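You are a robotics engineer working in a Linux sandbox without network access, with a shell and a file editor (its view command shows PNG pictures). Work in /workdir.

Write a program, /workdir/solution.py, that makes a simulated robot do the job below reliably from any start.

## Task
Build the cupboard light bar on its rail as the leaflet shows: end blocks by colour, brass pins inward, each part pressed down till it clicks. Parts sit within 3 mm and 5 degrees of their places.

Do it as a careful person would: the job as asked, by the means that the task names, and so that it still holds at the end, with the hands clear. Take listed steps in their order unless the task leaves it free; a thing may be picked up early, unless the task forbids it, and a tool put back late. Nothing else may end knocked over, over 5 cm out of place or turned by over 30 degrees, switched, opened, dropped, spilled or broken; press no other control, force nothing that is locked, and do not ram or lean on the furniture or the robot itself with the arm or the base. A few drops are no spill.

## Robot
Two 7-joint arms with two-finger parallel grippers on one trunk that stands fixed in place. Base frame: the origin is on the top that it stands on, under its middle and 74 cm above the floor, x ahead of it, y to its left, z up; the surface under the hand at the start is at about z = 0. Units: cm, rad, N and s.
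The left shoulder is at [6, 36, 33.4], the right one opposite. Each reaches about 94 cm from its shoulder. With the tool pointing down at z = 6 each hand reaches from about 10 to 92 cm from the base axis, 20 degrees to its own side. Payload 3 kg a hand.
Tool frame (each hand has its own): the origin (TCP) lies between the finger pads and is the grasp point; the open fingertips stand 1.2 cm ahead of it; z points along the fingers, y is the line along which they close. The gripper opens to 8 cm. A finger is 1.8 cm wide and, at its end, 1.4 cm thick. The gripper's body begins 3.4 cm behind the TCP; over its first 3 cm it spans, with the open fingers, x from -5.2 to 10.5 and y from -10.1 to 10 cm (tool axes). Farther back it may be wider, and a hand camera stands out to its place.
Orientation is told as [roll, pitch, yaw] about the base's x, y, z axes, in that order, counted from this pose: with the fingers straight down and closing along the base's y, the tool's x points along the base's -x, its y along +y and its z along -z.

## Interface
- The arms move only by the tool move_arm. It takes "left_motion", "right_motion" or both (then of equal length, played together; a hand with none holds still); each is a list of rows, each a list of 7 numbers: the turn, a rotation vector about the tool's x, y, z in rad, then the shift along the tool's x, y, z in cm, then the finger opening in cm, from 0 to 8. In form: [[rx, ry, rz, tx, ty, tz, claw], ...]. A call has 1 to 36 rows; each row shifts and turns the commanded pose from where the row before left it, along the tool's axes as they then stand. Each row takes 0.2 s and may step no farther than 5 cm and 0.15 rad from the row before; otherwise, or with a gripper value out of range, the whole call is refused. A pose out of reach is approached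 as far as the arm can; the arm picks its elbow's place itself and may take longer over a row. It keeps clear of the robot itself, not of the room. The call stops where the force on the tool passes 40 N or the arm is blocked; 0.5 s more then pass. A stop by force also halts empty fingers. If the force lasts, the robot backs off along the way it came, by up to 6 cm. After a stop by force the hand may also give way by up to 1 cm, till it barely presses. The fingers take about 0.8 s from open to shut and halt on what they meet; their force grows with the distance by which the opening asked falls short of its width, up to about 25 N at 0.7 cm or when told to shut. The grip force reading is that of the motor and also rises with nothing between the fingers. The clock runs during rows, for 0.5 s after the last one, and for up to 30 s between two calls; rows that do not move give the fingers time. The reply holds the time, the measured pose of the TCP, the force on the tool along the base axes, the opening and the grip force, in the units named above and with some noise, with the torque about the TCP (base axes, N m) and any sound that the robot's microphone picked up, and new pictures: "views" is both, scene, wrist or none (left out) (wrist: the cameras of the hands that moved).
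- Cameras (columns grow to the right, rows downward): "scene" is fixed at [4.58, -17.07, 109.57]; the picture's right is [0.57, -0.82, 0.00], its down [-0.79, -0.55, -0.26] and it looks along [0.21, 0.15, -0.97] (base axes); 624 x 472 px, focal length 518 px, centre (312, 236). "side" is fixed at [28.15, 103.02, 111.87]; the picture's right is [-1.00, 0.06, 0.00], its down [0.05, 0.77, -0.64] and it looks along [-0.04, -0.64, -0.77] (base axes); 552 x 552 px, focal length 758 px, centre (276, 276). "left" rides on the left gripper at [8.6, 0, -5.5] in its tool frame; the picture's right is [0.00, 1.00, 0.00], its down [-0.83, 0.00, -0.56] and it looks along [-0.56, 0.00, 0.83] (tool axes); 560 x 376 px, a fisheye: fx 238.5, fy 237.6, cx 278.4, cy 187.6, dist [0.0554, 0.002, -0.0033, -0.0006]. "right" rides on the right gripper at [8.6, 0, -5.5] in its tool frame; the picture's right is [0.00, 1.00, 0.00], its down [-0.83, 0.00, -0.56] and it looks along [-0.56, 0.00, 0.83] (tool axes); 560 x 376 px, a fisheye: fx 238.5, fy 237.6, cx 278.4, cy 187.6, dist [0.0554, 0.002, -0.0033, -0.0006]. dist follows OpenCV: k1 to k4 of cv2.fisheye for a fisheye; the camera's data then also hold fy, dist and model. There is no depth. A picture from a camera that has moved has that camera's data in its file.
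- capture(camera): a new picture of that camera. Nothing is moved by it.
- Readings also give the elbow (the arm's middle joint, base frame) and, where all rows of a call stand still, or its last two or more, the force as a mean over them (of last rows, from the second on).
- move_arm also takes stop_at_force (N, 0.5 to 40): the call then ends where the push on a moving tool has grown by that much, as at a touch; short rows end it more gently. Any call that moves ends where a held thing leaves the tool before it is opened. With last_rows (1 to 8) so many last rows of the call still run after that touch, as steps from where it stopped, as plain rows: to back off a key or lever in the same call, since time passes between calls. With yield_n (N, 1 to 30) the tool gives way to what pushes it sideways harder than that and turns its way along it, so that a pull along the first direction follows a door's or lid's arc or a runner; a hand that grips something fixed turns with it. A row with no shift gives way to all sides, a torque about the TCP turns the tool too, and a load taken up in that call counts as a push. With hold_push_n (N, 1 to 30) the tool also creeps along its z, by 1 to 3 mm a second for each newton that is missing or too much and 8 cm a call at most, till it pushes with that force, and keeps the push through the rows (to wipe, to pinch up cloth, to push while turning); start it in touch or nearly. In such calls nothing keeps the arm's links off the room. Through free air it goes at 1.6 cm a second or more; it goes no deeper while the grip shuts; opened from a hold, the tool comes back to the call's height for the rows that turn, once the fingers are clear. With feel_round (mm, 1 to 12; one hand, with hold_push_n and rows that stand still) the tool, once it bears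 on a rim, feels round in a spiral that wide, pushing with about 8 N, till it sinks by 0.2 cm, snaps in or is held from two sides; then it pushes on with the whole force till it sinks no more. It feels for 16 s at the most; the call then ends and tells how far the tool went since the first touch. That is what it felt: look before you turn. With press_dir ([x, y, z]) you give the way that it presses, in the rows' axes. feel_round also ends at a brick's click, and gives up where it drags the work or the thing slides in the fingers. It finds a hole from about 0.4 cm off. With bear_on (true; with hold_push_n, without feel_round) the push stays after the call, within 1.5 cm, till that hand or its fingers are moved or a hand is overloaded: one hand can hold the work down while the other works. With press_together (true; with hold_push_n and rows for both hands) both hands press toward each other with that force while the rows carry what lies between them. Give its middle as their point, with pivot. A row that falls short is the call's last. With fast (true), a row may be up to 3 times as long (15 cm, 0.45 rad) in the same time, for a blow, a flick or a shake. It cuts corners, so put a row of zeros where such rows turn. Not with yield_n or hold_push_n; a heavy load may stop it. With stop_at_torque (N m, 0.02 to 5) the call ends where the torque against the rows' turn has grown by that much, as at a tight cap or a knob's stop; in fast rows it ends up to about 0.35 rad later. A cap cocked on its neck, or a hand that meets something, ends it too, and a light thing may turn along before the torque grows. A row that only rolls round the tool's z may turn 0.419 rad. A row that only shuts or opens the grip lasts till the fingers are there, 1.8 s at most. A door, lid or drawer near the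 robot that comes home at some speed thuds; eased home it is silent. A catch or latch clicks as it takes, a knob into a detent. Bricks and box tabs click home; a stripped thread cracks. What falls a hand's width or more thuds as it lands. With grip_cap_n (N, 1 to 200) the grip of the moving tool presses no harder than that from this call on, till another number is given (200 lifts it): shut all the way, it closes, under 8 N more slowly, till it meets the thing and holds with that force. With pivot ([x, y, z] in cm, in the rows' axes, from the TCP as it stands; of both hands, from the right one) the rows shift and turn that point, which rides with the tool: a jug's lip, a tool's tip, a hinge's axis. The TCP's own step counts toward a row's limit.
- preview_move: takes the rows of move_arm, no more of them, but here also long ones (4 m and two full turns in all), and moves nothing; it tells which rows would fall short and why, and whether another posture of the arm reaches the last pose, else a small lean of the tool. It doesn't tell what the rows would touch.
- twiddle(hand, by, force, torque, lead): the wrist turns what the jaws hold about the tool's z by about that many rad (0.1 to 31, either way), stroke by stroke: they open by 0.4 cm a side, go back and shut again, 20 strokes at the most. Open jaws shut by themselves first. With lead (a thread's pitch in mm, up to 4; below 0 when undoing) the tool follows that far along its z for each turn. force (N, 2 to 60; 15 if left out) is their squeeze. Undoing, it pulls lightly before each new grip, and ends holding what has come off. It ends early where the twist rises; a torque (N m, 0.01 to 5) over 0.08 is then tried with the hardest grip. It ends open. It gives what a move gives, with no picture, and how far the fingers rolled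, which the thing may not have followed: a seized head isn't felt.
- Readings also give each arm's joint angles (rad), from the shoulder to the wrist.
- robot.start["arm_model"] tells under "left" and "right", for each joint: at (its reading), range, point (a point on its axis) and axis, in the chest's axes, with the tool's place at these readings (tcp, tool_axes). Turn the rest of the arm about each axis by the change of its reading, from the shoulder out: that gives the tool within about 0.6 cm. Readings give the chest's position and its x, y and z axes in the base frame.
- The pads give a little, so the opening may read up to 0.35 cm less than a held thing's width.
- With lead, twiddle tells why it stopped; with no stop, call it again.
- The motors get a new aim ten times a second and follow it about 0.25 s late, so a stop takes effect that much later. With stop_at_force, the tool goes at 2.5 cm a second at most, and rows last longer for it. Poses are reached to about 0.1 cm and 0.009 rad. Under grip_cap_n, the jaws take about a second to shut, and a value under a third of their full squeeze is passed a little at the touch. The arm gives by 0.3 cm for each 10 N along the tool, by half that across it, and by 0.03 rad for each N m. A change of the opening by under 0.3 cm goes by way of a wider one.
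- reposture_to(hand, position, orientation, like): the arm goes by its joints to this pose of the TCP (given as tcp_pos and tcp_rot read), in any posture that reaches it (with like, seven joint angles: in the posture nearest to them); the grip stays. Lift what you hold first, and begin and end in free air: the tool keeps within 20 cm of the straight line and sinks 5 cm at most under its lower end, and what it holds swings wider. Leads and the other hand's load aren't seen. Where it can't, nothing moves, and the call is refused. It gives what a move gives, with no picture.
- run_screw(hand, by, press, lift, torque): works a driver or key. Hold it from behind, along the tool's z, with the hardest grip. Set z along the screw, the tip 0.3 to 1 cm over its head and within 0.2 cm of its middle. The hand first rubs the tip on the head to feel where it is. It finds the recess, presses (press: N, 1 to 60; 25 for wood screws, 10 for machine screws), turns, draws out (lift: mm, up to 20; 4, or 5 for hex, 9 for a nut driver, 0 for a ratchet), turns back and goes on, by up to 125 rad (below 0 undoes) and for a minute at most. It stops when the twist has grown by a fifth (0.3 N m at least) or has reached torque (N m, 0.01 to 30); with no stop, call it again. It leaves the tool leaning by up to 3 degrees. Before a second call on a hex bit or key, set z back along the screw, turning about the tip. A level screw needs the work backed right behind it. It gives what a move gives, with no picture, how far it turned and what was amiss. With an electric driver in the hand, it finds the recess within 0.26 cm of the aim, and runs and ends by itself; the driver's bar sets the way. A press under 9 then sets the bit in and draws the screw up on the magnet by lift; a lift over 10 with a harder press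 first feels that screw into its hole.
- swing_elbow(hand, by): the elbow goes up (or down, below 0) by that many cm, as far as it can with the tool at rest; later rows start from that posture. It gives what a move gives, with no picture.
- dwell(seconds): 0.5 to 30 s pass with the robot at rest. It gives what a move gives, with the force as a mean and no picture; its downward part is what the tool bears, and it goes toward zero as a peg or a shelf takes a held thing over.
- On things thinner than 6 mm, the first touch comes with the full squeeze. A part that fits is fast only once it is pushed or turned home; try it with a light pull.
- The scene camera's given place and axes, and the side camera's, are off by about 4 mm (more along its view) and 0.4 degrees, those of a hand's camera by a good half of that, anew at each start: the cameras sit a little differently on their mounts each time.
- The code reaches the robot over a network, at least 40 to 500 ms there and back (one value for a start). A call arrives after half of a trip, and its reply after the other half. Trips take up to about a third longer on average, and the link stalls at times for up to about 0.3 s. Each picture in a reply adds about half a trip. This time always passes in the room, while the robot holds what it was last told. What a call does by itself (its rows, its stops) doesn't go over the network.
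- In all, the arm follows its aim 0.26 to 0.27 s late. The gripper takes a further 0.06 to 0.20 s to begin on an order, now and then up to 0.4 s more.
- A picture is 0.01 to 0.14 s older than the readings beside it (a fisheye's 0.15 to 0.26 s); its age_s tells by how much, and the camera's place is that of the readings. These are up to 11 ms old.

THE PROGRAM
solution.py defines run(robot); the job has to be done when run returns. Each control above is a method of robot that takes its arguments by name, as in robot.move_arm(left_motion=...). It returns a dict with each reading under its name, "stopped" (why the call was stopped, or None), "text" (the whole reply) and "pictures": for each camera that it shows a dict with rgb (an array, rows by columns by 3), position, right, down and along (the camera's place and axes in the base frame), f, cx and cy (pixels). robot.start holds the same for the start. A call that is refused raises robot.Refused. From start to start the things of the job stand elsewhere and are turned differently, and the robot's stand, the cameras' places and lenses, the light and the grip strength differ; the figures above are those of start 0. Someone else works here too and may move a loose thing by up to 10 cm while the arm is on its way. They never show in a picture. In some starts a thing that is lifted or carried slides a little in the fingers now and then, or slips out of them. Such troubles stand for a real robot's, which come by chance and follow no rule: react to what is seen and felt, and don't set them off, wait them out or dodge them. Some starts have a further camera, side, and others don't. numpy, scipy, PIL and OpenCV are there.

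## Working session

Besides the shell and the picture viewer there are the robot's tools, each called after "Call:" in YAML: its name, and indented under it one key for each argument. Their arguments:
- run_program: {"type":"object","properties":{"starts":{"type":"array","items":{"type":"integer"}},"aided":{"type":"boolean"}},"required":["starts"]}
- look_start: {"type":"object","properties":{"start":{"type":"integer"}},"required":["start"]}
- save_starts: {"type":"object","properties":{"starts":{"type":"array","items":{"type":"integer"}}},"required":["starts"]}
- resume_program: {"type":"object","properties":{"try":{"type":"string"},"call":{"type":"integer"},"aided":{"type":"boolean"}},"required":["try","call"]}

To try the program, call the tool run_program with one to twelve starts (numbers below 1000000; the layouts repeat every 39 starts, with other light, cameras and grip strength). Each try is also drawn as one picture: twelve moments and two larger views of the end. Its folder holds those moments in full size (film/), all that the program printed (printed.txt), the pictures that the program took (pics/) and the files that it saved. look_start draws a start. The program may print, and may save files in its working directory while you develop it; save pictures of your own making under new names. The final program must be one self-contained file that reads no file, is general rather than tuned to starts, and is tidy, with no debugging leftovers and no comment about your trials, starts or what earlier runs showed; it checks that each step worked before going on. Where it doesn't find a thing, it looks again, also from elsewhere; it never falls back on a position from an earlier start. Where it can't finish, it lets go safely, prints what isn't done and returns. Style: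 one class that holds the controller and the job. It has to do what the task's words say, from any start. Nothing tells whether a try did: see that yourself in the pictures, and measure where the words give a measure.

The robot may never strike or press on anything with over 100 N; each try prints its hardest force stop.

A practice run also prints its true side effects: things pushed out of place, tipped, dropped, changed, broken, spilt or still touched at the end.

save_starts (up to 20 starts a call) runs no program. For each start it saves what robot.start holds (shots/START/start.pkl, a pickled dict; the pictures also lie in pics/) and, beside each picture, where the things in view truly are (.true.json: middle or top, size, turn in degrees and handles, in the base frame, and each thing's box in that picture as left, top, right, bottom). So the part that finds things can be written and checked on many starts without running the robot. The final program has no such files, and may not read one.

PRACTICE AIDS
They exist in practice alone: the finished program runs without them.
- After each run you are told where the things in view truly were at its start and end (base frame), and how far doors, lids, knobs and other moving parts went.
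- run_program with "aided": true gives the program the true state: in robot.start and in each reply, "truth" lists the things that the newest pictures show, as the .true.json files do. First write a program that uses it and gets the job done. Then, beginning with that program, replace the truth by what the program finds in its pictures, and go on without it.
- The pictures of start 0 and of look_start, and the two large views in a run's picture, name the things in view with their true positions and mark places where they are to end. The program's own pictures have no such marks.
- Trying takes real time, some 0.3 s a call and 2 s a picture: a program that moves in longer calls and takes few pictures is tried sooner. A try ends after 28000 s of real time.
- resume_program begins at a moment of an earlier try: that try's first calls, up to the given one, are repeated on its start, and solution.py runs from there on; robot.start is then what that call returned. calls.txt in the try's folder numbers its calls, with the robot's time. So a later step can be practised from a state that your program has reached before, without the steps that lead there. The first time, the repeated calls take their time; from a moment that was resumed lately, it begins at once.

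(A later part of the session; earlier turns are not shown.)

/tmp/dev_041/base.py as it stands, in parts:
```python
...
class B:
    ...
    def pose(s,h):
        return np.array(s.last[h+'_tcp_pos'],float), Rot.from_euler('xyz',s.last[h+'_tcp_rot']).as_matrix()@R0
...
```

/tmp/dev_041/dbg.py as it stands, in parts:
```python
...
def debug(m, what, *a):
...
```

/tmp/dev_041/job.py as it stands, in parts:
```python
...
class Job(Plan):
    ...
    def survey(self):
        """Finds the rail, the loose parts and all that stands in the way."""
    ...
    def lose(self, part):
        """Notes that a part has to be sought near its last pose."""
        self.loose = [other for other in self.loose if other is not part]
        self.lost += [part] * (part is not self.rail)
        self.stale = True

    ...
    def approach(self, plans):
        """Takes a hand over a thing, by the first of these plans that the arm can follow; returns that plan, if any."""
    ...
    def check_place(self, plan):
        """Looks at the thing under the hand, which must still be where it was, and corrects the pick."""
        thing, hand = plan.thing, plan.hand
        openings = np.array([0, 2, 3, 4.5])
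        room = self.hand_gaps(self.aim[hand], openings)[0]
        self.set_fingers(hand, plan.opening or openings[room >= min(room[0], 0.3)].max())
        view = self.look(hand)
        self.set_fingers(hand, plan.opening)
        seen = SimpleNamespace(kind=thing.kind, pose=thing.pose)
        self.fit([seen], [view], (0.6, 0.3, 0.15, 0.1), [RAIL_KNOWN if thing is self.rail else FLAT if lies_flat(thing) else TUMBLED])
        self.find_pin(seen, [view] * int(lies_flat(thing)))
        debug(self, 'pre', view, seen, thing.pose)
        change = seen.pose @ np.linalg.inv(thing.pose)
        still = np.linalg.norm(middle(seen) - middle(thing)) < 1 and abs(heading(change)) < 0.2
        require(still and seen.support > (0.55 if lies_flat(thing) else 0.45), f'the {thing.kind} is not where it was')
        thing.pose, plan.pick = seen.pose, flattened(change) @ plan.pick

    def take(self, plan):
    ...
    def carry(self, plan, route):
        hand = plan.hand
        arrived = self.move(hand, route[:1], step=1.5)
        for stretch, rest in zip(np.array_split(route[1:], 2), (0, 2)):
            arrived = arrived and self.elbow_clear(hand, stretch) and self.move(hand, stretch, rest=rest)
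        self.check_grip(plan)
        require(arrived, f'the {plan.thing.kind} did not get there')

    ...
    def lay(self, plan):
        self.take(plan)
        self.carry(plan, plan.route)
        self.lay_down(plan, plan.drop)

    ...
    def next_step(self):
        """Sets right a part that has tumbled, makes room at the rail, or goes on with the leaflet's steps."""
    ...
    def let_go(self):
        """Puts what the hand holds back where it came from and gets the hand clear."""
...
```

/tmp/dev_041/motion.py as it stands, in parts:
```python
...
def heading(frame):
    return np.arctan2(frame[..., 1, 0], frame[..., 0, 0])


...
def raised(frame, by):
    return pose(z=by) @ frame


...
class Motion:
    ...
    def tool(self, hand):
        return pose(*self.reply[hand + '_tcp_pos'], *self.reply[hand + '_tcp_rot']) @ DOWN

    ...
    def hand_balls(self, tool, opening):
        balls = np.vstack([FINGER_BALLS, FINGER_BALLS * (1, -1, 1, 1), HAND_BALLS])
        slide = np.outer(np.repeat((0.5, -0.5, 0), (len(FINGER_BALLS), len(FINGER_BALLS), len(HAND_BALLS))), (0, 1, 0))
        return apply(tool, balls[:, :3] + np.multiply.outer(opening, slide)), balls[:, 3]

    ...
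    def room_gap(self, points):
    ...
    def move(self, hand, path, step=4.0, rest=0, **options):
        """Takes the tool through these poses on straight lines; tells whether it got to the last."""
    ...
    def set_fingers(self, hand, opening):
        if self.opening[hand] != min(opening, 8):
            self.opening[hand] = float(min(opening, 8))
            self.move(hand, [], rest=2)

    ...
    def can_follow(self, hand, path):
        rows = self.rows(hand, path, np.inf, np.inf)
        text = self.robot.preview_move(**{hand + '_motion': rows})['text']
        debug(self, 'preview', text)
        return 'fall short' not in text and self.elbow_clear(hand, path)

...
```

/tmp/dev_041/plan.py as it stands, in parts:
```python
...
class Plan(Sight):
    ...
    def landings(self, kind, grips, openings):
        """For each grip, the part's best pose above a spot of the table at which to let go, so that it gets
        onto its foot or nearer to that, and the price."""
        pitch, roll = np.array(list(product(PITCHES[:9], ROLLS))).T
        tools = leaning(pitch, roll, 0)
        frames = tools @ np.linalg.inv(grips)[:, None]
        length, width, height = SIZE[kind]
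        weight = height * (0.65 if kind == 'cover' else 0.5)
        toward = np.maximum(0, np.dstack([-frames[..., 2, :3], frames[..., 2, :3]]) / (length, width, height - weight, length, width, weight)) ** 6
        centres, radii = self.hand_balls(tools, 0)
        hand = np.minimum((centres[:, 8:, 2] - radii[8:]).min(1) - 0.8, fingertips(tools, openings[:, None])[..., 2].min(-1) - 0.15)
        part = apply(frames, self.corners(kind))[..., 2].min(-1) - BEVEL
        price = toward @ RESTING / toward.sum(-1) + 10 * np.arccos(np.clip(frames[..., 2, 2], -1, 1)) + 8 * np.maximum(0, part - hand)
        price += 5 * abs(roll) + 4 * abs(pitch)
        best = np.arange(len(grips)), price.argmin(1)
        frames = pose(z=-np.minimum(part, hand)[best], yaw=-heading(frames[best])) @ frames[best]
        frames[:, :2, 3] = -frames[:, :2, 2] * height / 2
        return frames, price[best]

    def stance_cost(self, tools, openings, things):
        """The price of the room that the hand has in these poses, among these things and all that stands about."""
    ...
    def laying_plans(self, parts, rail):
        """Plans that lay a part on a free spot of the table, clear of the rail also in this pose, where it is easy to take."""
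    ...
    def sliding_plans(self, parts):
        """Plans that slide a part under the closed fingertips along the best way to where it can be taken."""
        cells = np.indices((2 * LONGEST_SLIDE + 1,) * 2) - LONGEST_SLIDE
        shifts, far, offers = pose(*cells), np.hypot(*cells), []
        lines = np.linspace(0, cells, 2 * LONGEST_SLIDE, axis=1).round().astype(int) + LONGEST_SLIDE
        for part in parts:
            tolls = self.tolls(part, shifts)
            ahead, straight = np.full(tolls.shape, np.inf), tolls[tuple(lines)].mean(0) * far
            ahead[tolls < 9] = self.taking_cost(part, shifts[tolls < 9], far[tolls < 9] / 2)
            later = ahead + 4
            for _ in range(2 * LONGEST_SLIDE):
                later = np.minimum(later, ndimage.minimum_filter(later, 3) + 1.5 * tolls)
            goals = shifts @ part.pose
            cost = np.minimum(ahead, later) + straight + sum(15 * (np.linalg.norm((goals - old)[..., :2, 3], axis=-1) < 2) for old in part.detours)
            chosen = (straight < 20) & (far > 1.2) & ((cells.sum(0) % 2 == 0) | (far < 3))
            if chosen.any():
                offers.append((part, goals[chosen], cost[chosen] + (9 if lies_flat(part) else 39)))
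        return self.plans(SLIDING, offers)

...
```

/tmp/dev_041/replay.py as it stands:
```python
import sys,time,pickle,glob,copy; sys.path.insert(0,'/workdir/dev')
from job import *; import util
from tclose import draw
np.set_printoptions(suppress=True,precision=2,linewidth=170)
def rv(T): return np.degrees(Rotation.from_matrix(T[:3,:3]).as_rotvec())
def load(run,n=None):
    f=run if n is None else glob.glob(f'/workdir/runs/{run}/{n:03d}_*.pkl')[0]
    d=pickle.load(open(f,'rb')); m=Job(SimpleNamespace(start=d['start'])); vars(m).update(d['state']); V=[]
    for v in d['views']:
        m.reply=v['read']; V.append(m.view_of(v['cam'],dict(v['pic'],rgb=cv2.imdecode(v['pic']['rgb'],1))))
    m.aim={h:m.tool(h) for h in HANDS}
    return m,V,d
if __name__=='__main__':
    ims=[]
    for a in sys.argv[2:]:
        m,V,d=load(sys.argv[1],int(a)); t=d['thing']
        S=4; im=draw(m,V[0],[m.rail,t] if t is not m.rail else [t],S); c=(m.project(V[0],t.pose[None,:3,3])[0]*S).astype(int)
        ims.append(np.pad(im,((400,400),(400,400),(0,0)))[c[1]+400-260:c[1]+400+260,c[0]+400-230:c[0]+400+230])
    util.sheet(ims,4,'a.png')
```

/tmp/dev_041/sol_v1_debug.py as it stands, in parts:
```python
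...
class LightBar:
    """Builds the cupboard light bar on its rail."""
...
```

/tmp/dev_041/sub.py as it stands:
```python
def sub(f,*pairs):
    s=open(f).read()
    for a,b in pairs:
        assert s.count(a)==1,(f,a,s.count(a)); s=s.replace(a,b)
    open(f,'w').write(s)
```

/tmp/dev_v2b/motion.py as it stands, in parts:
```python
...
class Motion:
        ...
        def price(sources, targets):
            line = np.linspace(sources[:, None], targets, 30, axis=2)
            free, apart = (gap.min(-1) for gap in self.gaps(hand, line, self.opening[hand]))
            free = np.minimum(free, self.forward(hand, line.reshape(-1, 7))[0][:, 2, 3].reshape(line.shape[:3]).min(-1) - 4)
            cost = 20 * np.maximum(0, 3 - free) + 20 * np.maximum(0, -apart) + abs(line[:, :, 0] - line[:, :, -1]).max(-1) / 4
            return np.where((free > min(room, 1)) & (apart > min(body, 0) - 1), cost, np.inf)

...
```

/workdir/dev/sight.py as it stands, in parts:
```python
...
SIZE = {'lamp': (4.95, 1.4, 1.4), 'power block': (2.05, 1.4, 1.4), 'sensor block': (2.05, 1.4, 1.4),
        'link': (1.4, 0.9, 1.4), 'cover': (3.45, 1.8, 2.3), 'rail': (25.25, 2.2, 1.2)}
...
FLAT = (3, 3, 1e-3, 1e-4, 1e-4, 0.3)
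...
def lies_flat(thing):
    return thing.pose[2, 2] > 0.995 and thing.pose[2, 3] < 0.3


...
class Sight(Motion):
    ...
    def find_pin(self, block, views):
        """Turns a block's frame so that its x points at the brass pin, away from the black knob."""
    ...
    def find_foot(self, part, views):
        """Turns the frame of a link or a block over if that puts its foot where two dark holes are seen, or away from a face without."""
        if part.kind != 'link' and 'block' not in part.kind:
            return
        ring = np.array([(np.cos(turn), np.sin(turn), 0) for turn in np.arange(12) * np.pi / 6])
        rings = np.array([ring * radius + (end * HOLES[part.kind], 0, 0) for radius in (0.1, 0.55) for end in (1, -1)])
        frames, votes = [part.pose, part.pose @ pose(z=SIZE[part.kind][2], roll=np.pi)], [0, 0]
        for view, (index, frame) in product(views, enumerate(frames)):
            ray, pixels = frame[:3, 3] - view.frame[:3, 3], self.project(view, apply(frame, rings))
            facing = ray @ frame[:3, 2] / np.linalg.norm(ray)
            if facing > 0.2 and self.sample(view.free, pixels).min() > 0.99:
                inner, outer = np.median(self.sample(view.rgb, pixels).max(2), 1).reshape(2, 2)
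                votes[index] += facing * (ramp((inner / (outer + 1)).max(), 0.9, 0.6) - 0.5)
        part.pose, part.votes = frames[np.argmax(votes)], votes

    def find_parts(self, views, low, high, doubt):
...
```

```bash
cd /workdir/dev; cat > ed.py <<'E'
from sub import sub
sub('sight.py', ("        part.pose, part.votes = frames[np.argmax(votes)], votes\n", "        part.pose = frames[np.argmax(votes)]\n"))
sub('job.py',
("        self.find_pin(seen, [view] * int(lies_flat(thing)))\n", "        if lies_flat(thing):\n            self.find_pin(seen, [view])\n            self.find_foot(seen, [view])\n"),
("abs(heading(change)) < 0.2\n", "abs(heading(change)) < 0.2 and change[2, 2] > 0\n"))
sub('plan.py',
("        return frames, price[best]\n", "        return frames, price[best] - price.min()\n"),
("(9 if lies_flat(part) else 39)", "(9 if lies_flat(part) else 34)"))
E
python ed.py; cat twhy.py; cat > t1.py <<'E'
from replay import *
import collections
N=collections.Counter()
for f in sorted(glob.glob('/workdir/runs/0[34]*_start*/*_pre.pkl')):
    d=pickle.load(open(f,'rb')); t=d['thing']
    if t.kind not in('link','power block','sensor block') or not lies_flat(t): continue
    m,V,d=load(f); t=d['thing']; p=t.pose; m.find_foot(t,V); N[t.kind]+=1
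    if t.pose[2,2]<0: print('FLIP',f,t.kind,t.support)
print(N)
E
time python t1.py
```

```text
from replay import *
from tplan import show
def ready(run,n):
    import os
    f=f'/tmp/map_{run}_{n}.pkl'; m,V,d=load(run,n)
    if not os.path.exists(f):
        m.map_room(V,m.loose); pickle.dump((m.field,m.corner),open(f,'wb'))
    m.field,m.corner=pickle.load(open(f,'rb'))
    for p in m.loose: vars(p).setdefault('detours',[]); vars(p).setdefault('refusals',[])
    return m
def hmap(m,x0,x1,y0,y1,s=1.):
    H=(m.field<=0).sum(2)*CELL; ys=np.arange(y0,y1,s); print('   ',''.join('%3d'%y for y in ys))
    for x in np.arange(x0,x1,s):
        print('%3d'%x,''.join('%3d'%v if v else '  .' for v in H[int(x/CELL),((ys-m.corner[1])/CELL).astype(int)]))
def why(m,xy):
    p=min(m.loose,key=lambda p:np.linalg.norm(p.pose[:2,3]-xy))
    print(p.kind,p.pose[:2,3],np.degrees(heading(p.pose)).round(),'wall',m.wall)
    for name,(tools,op,w,price) in (('pinch',m.pinches(p,True)),('poke',m.pokes(p))):
        room,body=m.hand_gaps(tools,op); st=m.stance_cost(tools,op,m.things(p)); ok=np.isfinite(st)
        print('  ',name,len(tools),'room ok',(room>.3).sum(),'body ok',(body>.1).sum(),'best body %.1f'%body.max(),'both',((room>.3)&(body>.1)).sum(),'best min %.1f'%np.minimum(room,body).max(),'stance ok',ok.sum(),end=' ')
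        if ok.any():
            for h in HANDS:
                q,good=m.postures(h,tools[ok]); r,b=m.gaps(h,q,4,with_hand=False); c=m.reach_cost(h,tools[ok])
                print('|',h,'ik',good.sum(),'room',(good&(r>.2)).sum(),'body',(good&(b>-.3)).sum(),'best %.1f'%(c+st[ok]+price[ok]).min(),end=' ')
        print()
    t=time.time()
    for x in islice(m.detour_plans([p]),3): show(x,t)
    return p
if __name__=='__main__':
    m=ready(sys.argv[1],int(sys.argv[2])); xy=np.array(sys.argv[3:5],float); why(m,xy)
    if len(sys.argv)>5: hmap(m,max(0,xy[0]-14),xy[0]+26,xy[1]-16,xy[1]+26,1.5)
Counter({'link': 236, 'power block': 47, 'sensor block': 39})
real	0m44.482s
user	1m15.619s
sys	0m1.737s
```

```bash
cd /workdir/dev; cat > flip.py <<'E'

def run(robot):
    m = LightBar(robot); m.survey()
    near = lambda p: np.hypot(p.pose[0, 3] - 6, abs(p.pose[1, 3]) - 36)
    easy = lambda p: min(near(p), 28) + min(m.room_gap(p.pose[None, :3, 3] + (0, 0, 9))[0], 12)
    chosen = [max((p for p in m.loose if k in p.kind), key=easy) for k in ('link', 'block', 'lamp')]
    over = lambda p: p.pose @ pose(z=SIZE[p.kind][2], roll=np.pi)
    for rnd in range(3):
        for part in chosen:
            if not any(part is p for p in m.loose) or part.pose[2, 2] < -0.7: continue
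            try:
                if part.kind == 'lamp' and lies_flat(part):
                    plan = m.approach(m.laying_plans([part], m.rail)); m.take(plan); m.carry(plan, plan.route); h = plan.hand
                    for s in (1, -1):
                        P = plan.drop @ pose(roll=1.15 * s); c, r = m.hand_balls(P, 5); P = raised(P, 1.5 - (c[:, 2] - r).min())
                        if m.stance_cost(P[None], 5, [])[0] < 5 and m.can_follow(h, [raised(plan.drop, 12), raised(P, 3), P]): break
                    m.move(h, [raised(plan.drop, 12), raised(P, 3), P]); part.pose = m.tool(h) @ plan.held; m.set_fingers(h, 6); m.carried = None
                    m.move(h, [raised(P, 6), raised(plan.drop, 14)]); m.lose(part); part.pose[2, 3] = 1
                    continue
                part.pose = over(part)
                plan = m.approach(m.laying_plans([part], m.rail))
                if plan: m.lay(plan)
                part.pose = over(part)
            except RuntimeError as e:
                debug(m, 'setback', e); m.let_go()
        if m.stale: m.survey()
    debug(m, 'NOW BACK ' + str([(p.kind, p.pose[2, :3]) for p in chosen]))
    m.rail_goal = None
    for _ in range(10):
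        try:
            if m.stale: m.let_go(); m.survey(); m.rail_goal = None
            if all(lies_flat(p) for p in m.loose) and not m.lost: print('ALL FLAT', len(m.loose)); return
            m.next_step()
        except RuntimeError as e:
            debug(m, 'setback', e); m.stale = True
    print('NOT FLAT')
E
python build.py flip.py
```

```text
1814 lines
```

Call:
run_program:
  starts: [33,35]

```text
start 33: the program ran to its end; ended at 1789 s after 894 calls; force stops 0; side effects: none; picture: runs/042_start33/film.png
truly, at the start (base frame, cm): light rail middle [28.5, 5.5, 0.6], turned -90.0 degrees; lamp module middle [18.5, 1.7, 1.1], turned 148.0 degrees; lamp module middle [35.0, 10.8, 1.1], turned -77.0 degrees; lamp module middle [14.6, -9.2, 1.1], turned 105.0 degrees; lamp module middle [36.0, -8.8, 1.1], turned -92.0 degrees; power block middle [35.8, 31.4, 1.1], turned -127.0 degrees; sensor block middle [42.3, -21.7, 1.1], turned -109.0 degrees; link piece middle [42.8, 20.2, 0.7], turned -146.0 degrees; link piece middle [43.7, 12.4, 0.7], turned -51.0 degrees; link piece middle [48.7, -24.7, 0.7], turned 37.0 degrees; link piece middle [35.9, -26.3, 0.7], turned -40.0 degrees; link piece middle [44.2, 33.9, 0.7], turned -16.0 degrees; opal cover middle [59.6, 39.7, 1.2], turned -38.0 degrees; opal cover middle [43.0, -8.3, 1.2], turned 8.0 degrees; opal cover middle [44.4, 4.3, 1.2], turned -69.0 degrees; opal cover middle [59.0, -21.9, 1.2], turned 64.0 degrees
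truly, at the end (base frame, cm): light rail middle [28.6, 5.3, 0.6], turned -90.0 degrees; lamp module middle [28.6, -9.7, 1.6], turned 90.0 degrees; lamp module middle [28.6, 0.3, 1.6], turned -90.0 degrees; lamp module middle [28.6, 10.3, 1.6], turned 90.0 degrees; lamp module middle [37.2, 30.4, 1.4], turned 18.0 degrees; power block middle [17.9, 15.5, 1.1], turned 137.0 degrees; sensor block middle [42.3, -21.7, 1.1], turned -109.0 degrees; link piece middle [36.0, -16.6, 0.7], turned 90.0 degrees; link piece middle [43.7, 12.4, 0.7], turned -51.0 degrees; link piece middle [48.7, -24.7, 0.7], turned 37.0 degrees; link piece middle [35.9, -26.3, 0.7], turned -40.0 degrees; link piece middle [44.2, 33.9, 0.7], turned -16.0 degrees; opal cover middle [59.6, 39.7, 1.2], turned -38.0 degrees; opal cover middle [43.0, -8.3, 1.2], turned 8.0 degrees; opal cover middle [44.4, 4.3, 1.2], turned -69.0 degrees; opal cover middle [59.0, -21.9, 1.2], turned 64.0 degrees
NOT FLAT

start 35: the program ran to its end; ended at 2515 s after 1062 calls; force stops 1, the hardest at 40 N; side effects: none; picture: runs/042_start35/film.png
truly, at the start (base frame, cm): light rail middle [30.3, 46.8, 0.6], turned -92.0 degrees; lamp module middle [51.7, 76.3, 1.1], turned -80.0 degrees; lamp module middle [21.7, 44.2, 1.1], turned 96.0 degrees; lamp module middle [37.2, 42.2, 1.1], turned -94.0 degrees; lamp module middle [45.1, 24.6, 1.1], turned -83.0 degrees; power block middle [38.1, 76.2, 1.1], turned -94.0 degrees; sensor block middle [37.5, 15.1, 1.1], turned 57.0 degrees; link piece middle [14.1, 49.9, 0.7], turned -112.0 degrees; link piece middle [43.3, 65.1, 0.7], turned 62.0 degrees; link piece middle [58.4, 15.2, 0.7], turned -143.0 degrees; link piece middle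 [31.4, 14.3, 0.7], turned 149.0 degrees; link piece middle [16.8, 66.3, 0.7], turned -46.0 degrees; opal cover middle [15.2, 75.4, 1.2], turned 10.0 degrees; opal cover middle [44.6, 53.2, 1.2], turned -52.0 degrees; opal cover middle [44.6, 41.7, 1.2], turned -112.0 degrees; opal cover middle [45.0, 33.9, 1.2], turned 1.0 degrees
truly, at the end (base frame, cm): light rail middle [30.3, 46.8, 0.6], turned -92.0 degrees; lamp module middle [51.7, 76.3, 1.1], turned -80.0 degrees; lamp module middle [21.7, 44.2, 1.1], turned 96.0 degrees; lamp module middle [23.3, 61.3, 1.1], turned -89.0 degrees; lamp module middle [45.1, 24.6, 1.1], turned -83.0 degrees; power block middle [40.2, 64.9, 1.1], turned 89.0 degrees; sensor block middle [37.5, 15.1, 1.1], turned 57.0 degrees; link piece middle [14.1, 49.9, 0.7], turned -112.0 degrees; link piece middle [47.0, 65.4, 0.7], turned 158.0 degrees; link piece middle [58.4, 15.2, 0.7], turned -143.0 degrees; link piece middle [31.4, 14.3, 0.7], turned 149.0 degrees; link piece middle [39.9, 72.9, 0.7], turned -180.0 degrees; opal cover middle [15.2, 75.4, 1.2], turned 10.0 degrees; opal cover middle [44.6, 53.2, 1.2], turned -52.0 degrees; opal cover middle [44.6, 41.7, 1.2], turned -112.0 degrees; opal cover middle [45.0, 33.9, 1.2], turned 1.0 degrees
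ALL FLAT 15
```

```bash
cd /workdir/dev; for s in 33 35; do echo == $s; grep -v "SWUNG\|^  pre \|^  meas \|heard snap\|^  before" ../runs/042_start$s/log.txt | sed 's/spot \[[^]]*\]//' | cut -c1-215; done
```

```text
== 33
49 survey #1 views 14 loose 15 lost 0 seated 0 wall 75.0 rail [28.52  5.51] -90.0 sup 0.74 goal False cpu 11
49 LAY link [42.9 20.2] -> [18.5 12.   1.8] up [ 0. -0. -1.] -> [-0.94 -0.   -0.33] right cost 16.1 grip [ 0.  -0.  -0.6] [-0.38  0.  ] [0.85 0.  ] q [ 1.3  0.7 -0.3  2.   0.   0.2  0.5]
89 LAY power block [35.8 31.4] -> [39.3 21.5  2.3] up [-0.  0. -1.] -> [ 0.98  0.   -0.19] right cost 14.8 grip [ 1.2  0.  -0.6] [-0.38  0.  ] [ 1. -0.] q [ 1.1  0.8  0.   1.7 -0.3  0.3  0.5]
123 LAY lamp [36.  -8.8] -> [36.  23.5  0. ]  right cost 4.9 grip [-3.  -0.   1.8] [0. 0.] [0. 0.] q [ 0.7  0.1 -0.   2.8  0.   0.2 -0.9]
  126 REPLY ['right hand out of reach, approached as far as the arm can: row 3 (row 3: the arm would meet the other arm; short by 0.5 cm and 0.0 rad)']
  126 plan fails
126 LAY lamp [36.  -8.8] -> [38.  21.5  0. ]  left cost 5.9 grip [-3.  -0.   1.8] [0. 0.] [0. 0.] q [ 0.8  0.5  0.2  2.2 -0.2  0.5 -0.5]
  127 REPLY ['right hand out of reach, approached as far as the arm can: row 1 (row 1: the arm would meet the other arm; short by 4.0 cm and 0.0 rad)']
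  128 REPLY ['right hand out of reach, approached as far as the arm can: row 1 (row 1: the arm would meet the other arm; short by 3.5 cm and 0.0 rad)']
  248 tumbled #2 link views 4  middle [18.4  11.96  1.42] up [ 1. -0.  0.] yaw -94 sup 0.88 ev 133
  272 tumbled #3 power block views 4  middle [39.67 21.5   2.09] up [ 1.    0.   -0.01] yaw -164 sup 0.92 ev 158
  301 tumbled #4 lamp views 4  middle [37.3  19.46  1.36] up [-0.    0.62 -0.78] yaw 114 sup 0.80 ev 109
301 survey #5 views 14 loose 15 lost 0 seated 0 wall 74.5 rail [28.49  5.55] -90.0 sup 0.72 goal False cpu 64
301 LAY link [18.9 12.4] -> [ 36.  -16.1   0.7] up [ 1.  0. -0.] -> [0.5  0.   0.87] right cost 14.3 grip [2.  0.  0.7] [-0.2  0. ] [0.85 0.  ] q [ 0.9  0.3  0.3  2.5 -0.8  0.3  1.2]
346 LAY power block [39.  21.5] -> [18.3 11.3  1.1] up [ 1.   -0.    0.01] -> [ 0.54 -0.    0.84] left cost 16.2 grip [ 2.4 -0.   0.7] [0. 0.] [1. 0.] q [ 0.4  0.   0.   2.8 -0.   0.3 -2.7]
  472 tumbled #6 link views 4  middle [ 35.96 -16.45   0.78] up [ 0. -0. -1.] yaw -90 sup 0.99 ev 157
  482 it found no way there; nothing moved
  531 tumbled #7 power block views 4  middle [ 2.7  -3.46  2.86] up [-0.97  0.22 -0.03] yaw -134 sup 0.30 ev -7
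  564 tumbled #8 lamp views 4  middle [51.47  8.01  1.76] up [ 0.03  0.17 -0.99] yaw -90 sup 0.33 ev -43
  597 tumbled #9 lamp views 4  middle [51.1   7.76  2.17] up [-0.   -0.99 -0.15] yaw -90 sup 0.36 ev -41
597 survey #10 views 14 loose 13 lost 2 seated 0 wall 74.5 rail [28.51  5.48] -90.0 sup 0.77 goal False cpu 126
  597 NOW BACK [('link', array([ 0., -0., -1.])), ('power block', array([ 0.54, -0.  , -0.84])), ('lamp', array([-0.  ,  0.62, -0.78]))]
597 LAY link [ 36.  -16.4] -> [38.  -1.2  1.8] up [ 0. -0. -1.] -> [-0.94 -0.   -0.34] right cost 14.9 grip [ 0.  -0.  -0.7] [0.85 0.  ] [-0.38  0.  ] q [ 0.4  0.4  0.4  2.4 -0.7  1.2 -0.2]
  738 tumbled #12 power block views 4  middle [19.32 10.27  1.48] up [-0.06 -0.01 -1.  ] yaw -46 sup 0.87 ev 185
  760 tumbled #13 lamp views 4  middle [37.28 19.45  1.24] up [ 0.    0.51 -0.86] yaw 116 sup 0.84 ev 122
  789 tumbled #14 link views 4  middle [38.05 -1.01  1.38] up [-1.  0.  0.] yaw 169 sup 0.91 ev 145
789 survey #15 views 14 loose 15 lost 0 seated 0 wall 74.5 rail [28.47  5.51] -90.0 sup 0.73 goal False cpu 177
789 LAY power block [19.3 10.2] -> [41.5 27.   1.7] up [-0.06 -0.01 -1.  ] -> [-0.01 -0.97 -0.25] right cost 17.6 grip [-0.1 -0.  -0.5] [0.93 0.  ] [-0.38  0.  ] q [1.1 0.7 0.1 1.7 0.3 1.6 0.3]
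  926 tumbled #17 power block views 4  middle [41.75 27.26  1.33] up [-0. -1. -0.] yaw -45 sup 0.85 ev 150
  960 tumbled #18 lamp views 4  middle [54.06  9.78  2.62] up [-0.24  0.96  0.14] yaw 80 sup 0.34 ev -27
  989 tumbled #19 lamp views 4  middle [51.38 13.09  1.85] up [-0.01  0.87 -0.5 ] yaw 90 sup 0.39 ev -28
  1015 tumbled #20 link views 4  middle [38.04 -1.03  1.43] up [ 1. -0.  0.] yaw -10 sup 0.91 ev 146
1015 survey #21 views 14 loose 14 lost 1 seated 0 wall 75.0 rail [28.5   5.51] -90.0 sup 0.72 goal False cpu 235
  1044 looked round #22 [41.25 26.77] 6
1044 LAY link [38.  -1.7] -> [ 36.  -16.1   0.7] up [ 1. -0.  0.] -> [ 0.5  -0.    0.87] left cost 11.6 grip [ 2.  -0.   0.7] [-0.2  0. ] [0.85 0.  ] q [ 0.7  0.3  0.2  2.5  0.3  0.2 -1.1]
  1166 tumbled #24 lamp views 4  middle [51.74  1.76  1.43] up [-0.   -0.58 -0.81] yaw -89 sup 0.39 ev -26
  1195 tumbled #25 lamp views 4  middle [51.49  8.43  1.83] up [-0.01  0.05 -1.  ] yaw 90 sup 0.34 ev -48
  1220 tumbled #26 link views 4  middle [ 35.95 -16.63   0.7 ] up [ 0. -0.  1.] yaw -90 sup 0.98 ev 155
  1247 tumbled #27 power block views 4  middle [41.7  27.25  1.37] up [ 0. -1.  0.] yaw -45 sup 0.82 ev 139
1247 survey #28 views 14 loose 14 lost 1 seated 0 wall 75.0 rail [28.48  5.5 ] -90.0 sup 0.74 goal False cpu 282
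1247 LAY power block [41.2 26.8] -> [18.2 15.7  0.7] up [ 0. -1.  0.] -> [ 0.   -0.5   0.87] left cost 20.4 grip [ 0.  -1.9  0.7] [-0.2  0. ] [0.85 0.  ] q [ 0.1  0.1  0.1  2.7  0.4  0.5 -2.5]
  1366 tumbled #30 lamp views 4  middle [37.28 19.45  1.26] up [-0.   -0.51 -0.86] yaw -64 sup 0.84 ev 122
  1395 tumbled #31 power block views 4  middle [17.9  15.54  0.7 ] up [-0. -0.  1.] yaw 137 sup 0.88 ev 145
1395 survey #32 views 14 loose 15 lost 0 seated 0 wall 74.5 rail [28.45  5.49] -90.0 sup 0.73 goal False cpu 314
1395 LAY lamp [37.  19.3] -> [37.6 28.9  4.9] up [-0.   -0.51 -0.86] -> [-0.88 -0.38  0.27] left cost 32.4 grip [-0.  -1.5 -0.3] [-0.38 -0.45] [1.   0.45] q [ 0.4  0.1 -0.1  2.7  1.1  0.7 -1.7]
  1518 tumbled #34 lamp views 4  middle [51.22 11.32 -0.12] up [ 0.    0.96 -0.29] yaw -89 sup 0.35 ev -72
  1546 tumbled #35 lamp views 4  middle [50.89 15.05  2.25] up [ 0.    1.   -0.07] yaw 91 sup 0.34 ev -35
1546 survey #36 views 14 loose 14 lost 1 seated 0 wall 75.0 rail [28.44  5.5 ] -89.9 sup 0.76 goal False cpu 341
1546 MOUNT lamp [18.5  1.7] -> [28.5 -9.5  0.5]  left cost 4.7 grip [0.  0.  1.8] [0. 0.] [0. 0.] q [ 0.6  0.1  0.5  2.8 -0.3  0.2 -2.3]
  press 12 [0.08 0.03 0.38]  [0.1, -0.2, -0.3]
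  1583 REPLY ['the left tool went since the first touch: [0.0, 0.01, -0.08]', 'heard: snap', 'stopped in row 3 (left hand): it sank and bears again, or is held from two sides; the commanded pose is now the measured 
  press feel [0.07 0.05 0.01] CLICK [-1.0, 0.7, 1.3]
  1586 SEATED lamp 1 
1586 MOUNT lamp [35.  10.8] -> [28.5  0.4  0.5]  right cost 1.9 grip [-0.  -0.   1.8] [0. 0.] [0. 0.] q [ 1.   0.5  0.   2.2 -0.   0.5 -0.8]
  press 12 [ 0.01  0.   -0.02] CLICK [-0.5, -1.5, 0.6]
  1630 SEATED lamp 2 
1630 MOUNT lamp [14.5 -9.2] -> [28.5 10.4  0.5]  left cost 4.8 grip [-0.   0.   1.8] [0. 0.] [ 0. -0.] q [ 0.2  0.7  1.1  2.4 -1.1  0.7 -2.3]
  press 12 [-0.05  0.04 -0.02] CLICK [0.2, 1.1, 0.4]
  1674 SEATED lamp 3 
  1674 SETBACK no lamp lies ready left (array([28.56, 10.21,  7.86]), 3.64)
  1762 tumbled #46 lamp views 4  middle [51.33 13.17  0.07] up [ 0.   -0.91 -0.42] yaw 91 sup 0.39 ev -29
  1789 tumbled #47 lamp views 4  middle [55.72 11.17  2.39] up [0.19 0.9  0.39] yaw 83 sup 0.47 ev -6
1789 survey #48 views 14 loose 11 lost 1 seated 3 wall 75.0 rail [28.57  5.33] -89.8 sup 0.82 goal False cpu 372
  1789 SETBACK no lamp lies ready left (array([51.5 , 16.03, 21.77]), 7.96)
== 35
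68 survey #1 views 14 loose 15 lost 0 seated 0 wall 74.5 rail [30.21 46.89] -91.6 sup 0.73 goal False cpu 12
68 LAY link [16.7 66.4] -> [21.5 61.4  1.8] up [ 0. -0. -1.] -> [-0.94 -0.   -0.33] left cost 16.5 grip [ 0.  -0.  -0.6] [-0.38  0.  ] [0.85 0.  ] q [ 0.5  0.7 -1.1  2.9  1.4  0.2  0.4]
117 LAY power block [38.  76.2] -> [20.5 66.4  2.3] up [-0.  0. -1.] -> [ 0.98  0.   -0.19] left cost 14.8 grip [ 0.6  0.  -0.6] [-0.38  0.  ] [1. 0.] q [-0.3  0.4 -0.6  2.5 -0.5 -0.   1.2]
154 LAY lamp [37.1 42.3] -> [38.  62.9  0. ]  left cost 4.8 grip [ 0.  -0.   1.8] [0. 0.] [0. 0.] q [-1.8  0.4  1.3  2.9 -1.1  0.4 -1.1]
  314 tumbled #2 link views 4  middle [21.63 61.29  1.4 ] up [-1.    0.01  0.  ] yaw -162 sup 0.91 ev 143
  358 tumbled #3 power block views 4  middle [20.19 66.61  2.02] up [ 1. -0. -0.] yaw -70 sup 0.90 ev 177
  399 tumbled #4 lamp views 4  middle [53.04 45.1   2.7 ] up [ 0.01  0.85 -0.53] yaw 93 sup 0.45 ev -16
  435 tumbled #5 lamp views 4  middle [53.22 44.57  1.94] up [ 0.   -0.85 -0.52] yaw -87 sup 0.39 ev -24
435 survey #6 views 14 loose 14 lost 1 seated 0 wall 74.5 rail [30.21 46.9 ] -91.6 sup 0.77 goal False cpu 70
435 LAY link [21.1 61.8] -> [43.7 72.9  0.5] up [-1.   -0.01 -0.  ] -> [-0.36 -0.    0.93] left cost 13.6 grip [-2.  -0.   0.7] [1. 0.] [-0.2  0. ] q [-1.   0.2  0.4  2.8 -1.3  1.1 -0.2]
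480 LAY power block [20.7 66.1] -> [41.7 74.6  1.3] up [1. 0. 0.] -> [0.63 0.   0.77] left cost 13.6 grip [2.7 0.  0.7] [0.5 0. ] [-0.38  0.  ] q [-1.4  0.   0.2  2.7  0.7  0.7  0.5]
  628 tumbled #7 lamp views 4  middle [36.25 63.27  1.37] up [-0.    1.    0.01] yaw -75 sup 0.81 ev 160
  657 tumbled #8 link views 4  middle [44.08 72.89  0.7 ] up [ 0.03 -0.01 -1.  ] yaw -177 sup 0.91 ev 130
  693 tumbled #9 power block views 4  middle [40.9  73.57  1.48] up [-0.12  0.35 -0.93] yaw -126 sup 0.90 ev 192
693 survey #10 views 14 loose 15 lost 0 seated 0 wall 74.5 rail [30.22 46.9 ] -91.6 sup 0.77 goal False cpu 120
693 LAY lamp [35.6 63.1] -> [21.4 65.   2.1] up [-0.   -1.   -0.01] -> [-0.2  -0.79  0.57] left cost 12.1 grip [-0.  -2.   1.1] [0.25 0.  ] [ 0.   -0.62] q [-0.9  0.2  0.1  2.6  0.4  0.5  0.7]
  854 tumbled #11 lamp views 4  middle [23.26 64.48  1.32] up [0.   1.   0.01] yaw -89 sup 0.81 ev 158
  894 tumbled #12 link views 4  middle [44.1  72.87  0.66] up [-0.   -0.08 -1.  ] yaw -177 sup 0.76 ev 82
  929 tumbled #13 power block views 4  middle [40.9  73.57  1.47] up [-0.12  0.34 -0.93] yaw -126 sup 0.88 ev 181
929 survey #14 views 14 loose 15 lost 0 seated 0 wall 74.5 rail [30.23 46.9 ] -91.6 sup 0.77 goal False cpu 167
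  929 NOW BACK [('link', array([-0.  , -0.08, -1.  ])), ('power block', array([-0.12,  0.34, -0.93])), ('lamp', array([0.  , 1.  , 0.01]))]
929 LAY power block [41.  73.4] -> [13.5 63.4  1.7] up [-0.12  0.34 -0.93] -> [-0.06  0.98 -0.17] left cost 23.6 grip [-0.1  0.3 -0.2] [-0.2  0. ] [0.85 0.  ] q [-1.4  0.4  0.5  2.4 -0.   0.4 -1.6]
  1099 tumbled #16 power block views 4  middle [13.75 63.13  1.36] up [ 0.    1.   -0.01] yaw 47 sup 0.86 ev 156
  1141 tumbled #17 lamp views 4  middle [23.26 64.5   1.31] up [0.   1.   0.01] yaw -89 sup 0.82 ev 163
  1176 tumbled #18 link views 4  middle [44.12 72.88  0.7 ] up [-0.02  0.01 -1.  ] yaw 3 sup 1.00 ev 160
1176 survey #19 views 14 loose 15 lost 0 seated 0 wall 74.5 rail [30.23 46.89] -91.6 sup 0.76 goal False cpu 209
  1208 looked round #20 [44.13 72.89] 6
1208 LAY power block [13.2 63.6] -> [39.8 64.9  0.4] up [ 0.    1.   -0.01] -> [0.   0.27 0.96] left cost 18.3 grip [0.  2.  0.7] [0.93 0.  ] [-0.38  0.  ] q [-0.7  0.  -0.2  3.  -1.5  0.9 -0.2]
  1247 REPLY ['stops so far: 1, the hardest at 40 N', 'stopped in row 11 (left hand): the force on the tool passed its limit at 40 N (the readings are from after the stop); the commanded pose is now the measured one
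  1346 tumbled #22 power block views 4  middle [40.13 64.9   0.7 ] up [ 0. -0.  1.] yaw 89 sup 0.97 ev 182
  1386 tumbled #23 lamp views 4  middle [23.26 64.5   1.33] up [-0.    1.    0.01] yaw -89 sup 0.83 ev 172
  1422 tumbled #24 link views 4  middle [44.11 72.86  0.7 ] up [-0.02  0.05 -1.  ] yaw 3 sup 0.89 ev 124
1422 survey #25 views 14 loose 15 lost 0 seated 0 wall 74.5 rail [30.2 46.9] -91.6 sup 0.73 goal False cpu 249
1422 LAY lamp [24.  64.5] -> [14.6 63.   2.1] up [-0.    1.    0.01] -> [-0.2   0.78  0.59] left cost 11.9 grip [-0.   2.   1.1] [0.25 0.  ] [-0.    0.62] q [-1.1  0.   0.1  2.8  0.2  0.6  0.3]
  1577 tumbled #27 lamp views 4  middle [13.13 62.43  1.29] up [ 0.   -1.    0.01] yaw 87 sup 0.82 ev 161
  1614 tumbled #28 link views 4  middle [44.11 72.87  0.72] up [ 0.   -0.02 -1.  ] yaw -177 sup 1.00 ev 160
1614 survey #29 views 14 loose 15 lost 0 seated 0 wall 74.5 rail [30.21 46.89] -91.6 sup 0.75 goal False cpu 276
1614 LAY lamp [13.8 62.4] -> [22.5 63.1  2.9] up [ 0.   -1.    0.01] -> [ 0.39 -0.71  0.59] left cost 11.5 grip [ 0.  -2.1  1.1] [0.5 0. ] [0.   0.62] q [-1.4  0.   0.   2.8  0.1  0.8  0.1]
  1768 tumbled #31 lamp views 4  middle [19.54 62.64  1.19] up [ 0.   -0.51 -0.86] yaw 91 sup 0.90 ev 140
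  1795 tumbled #32 link views 4  middle [44.11 72.89  0.61] up [-0.   -0.04 -1.  ] yaw 3 sup 1.00 ev 160
1795 survey #33 views 14 loose 15 lost 0 seated 0 wall 74.5 rail [30.2  46.89] -91.5 sup 0.74 goal False cpu 304
1795 LAY lamp [19.9 62.6] -> [38.6 75.2  4.7] up [ 0.   -0.51 -0.86] -> [ 0.8  -0.5   0.33] left cost 37.9 grip [ 1.5 -1.1 -0.3] [-0.38  0.3 ] [ 1.   -0.62] q [-1.7  0.1  0.4  2.8  0.6  0.7 -3.4]
  1946 tumbled #35 lamp views 4  middle [35.69 76.27  1.17] up [-0.    0.5  -0.86] yaw -105 sup 0.86 ev 127
  1981 tumbled #36 link views 4  middle [44.11 72.88  0.66] up [-0.01  0.01 -1.  ] yaw 3 sup 1.00 ev 160
1981 survey #37 views 14 loose 15 lost 0 seated 0 wall 74.5 rail [30.21 46.89] -91.6 sup 0.75 goal False cpu 333
  2012 looked round #38 [36.03 76.17] 12
2012 LAY lamp [36.  76.2] -> [22.5 62.5  4.6] up [-0.    0.5  -0.86] -> [0.8  0.45 0.4 ] left cost 29.1 grip [ 3.   1.6 -0.4] [-0.38 -0.45] [1.   0.62] q [-0.9  0.3  0.1  2.4  2.1  0.2 -1.6]
  2171 tumbled #40 lamp views 4  middle [23.27 61.33  0.7 ] up [-0.  0.  1.] yaw -89 sup 0.99 ev 334
  2209 tumbled #41 link views 4  middle [44.12 72.89  0.58] up [-0.02 -0.01 -1.  ] yaw 3 sup 0.99 ev 158
2209 survey #42 views 14 loose 15 lost 0 seated 0 wall 74.5 rail [30.23 46.89] -91.5 sup 0.74 goal False cpu 380
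2209 LAY link [44.1 72.9] -> [38.  49.6  1.8] up [-0.02 -0.01 -1.  ] -> [-0.95 -0.   -0.32] left cost 14.4 grip [-0.  -0.  -0.6] [-0.38  0.  ] [0.85 0.  ] q [-1.5  0.5  0.6  2.4 -0.1  0.  -0.8]
  2352 tumbled #44 link views 4  middle [37.99 49.63  1.24] up [ 1.  0. -0.] yaw -63 sup 0.97 ev 158
2352 survey #45 views 14 loose 15 lost 0 seated 0 wall 74.5 rail [30.2  46.89] -91.6 sup 0.76 goal False cpu 412
2352 LAY link [38.  50.3] -> [39.8 72.9  0.5] up [ 1.  0. -0.] -> [0.34 0.   0.94] left cost 11.4 grip [2.1 0.  0.7] [0.85 0.  ] [-0.38  0.  ] q [-0.1  0.1  0.   2.8 -1.5  0.8 -0.3]
  2514 tumbled #47 link views 4  middle [39.91 72.9   0.7 ] up [-0. -0.  1.] yaw 0 sup 1.00 ev 159
2514 survey #48 views 14 loose 15 lost 0 seated 0 wall 74.5 rail [30.22 46.91] -91.6 sup 0.75 goal False cpu 446
```

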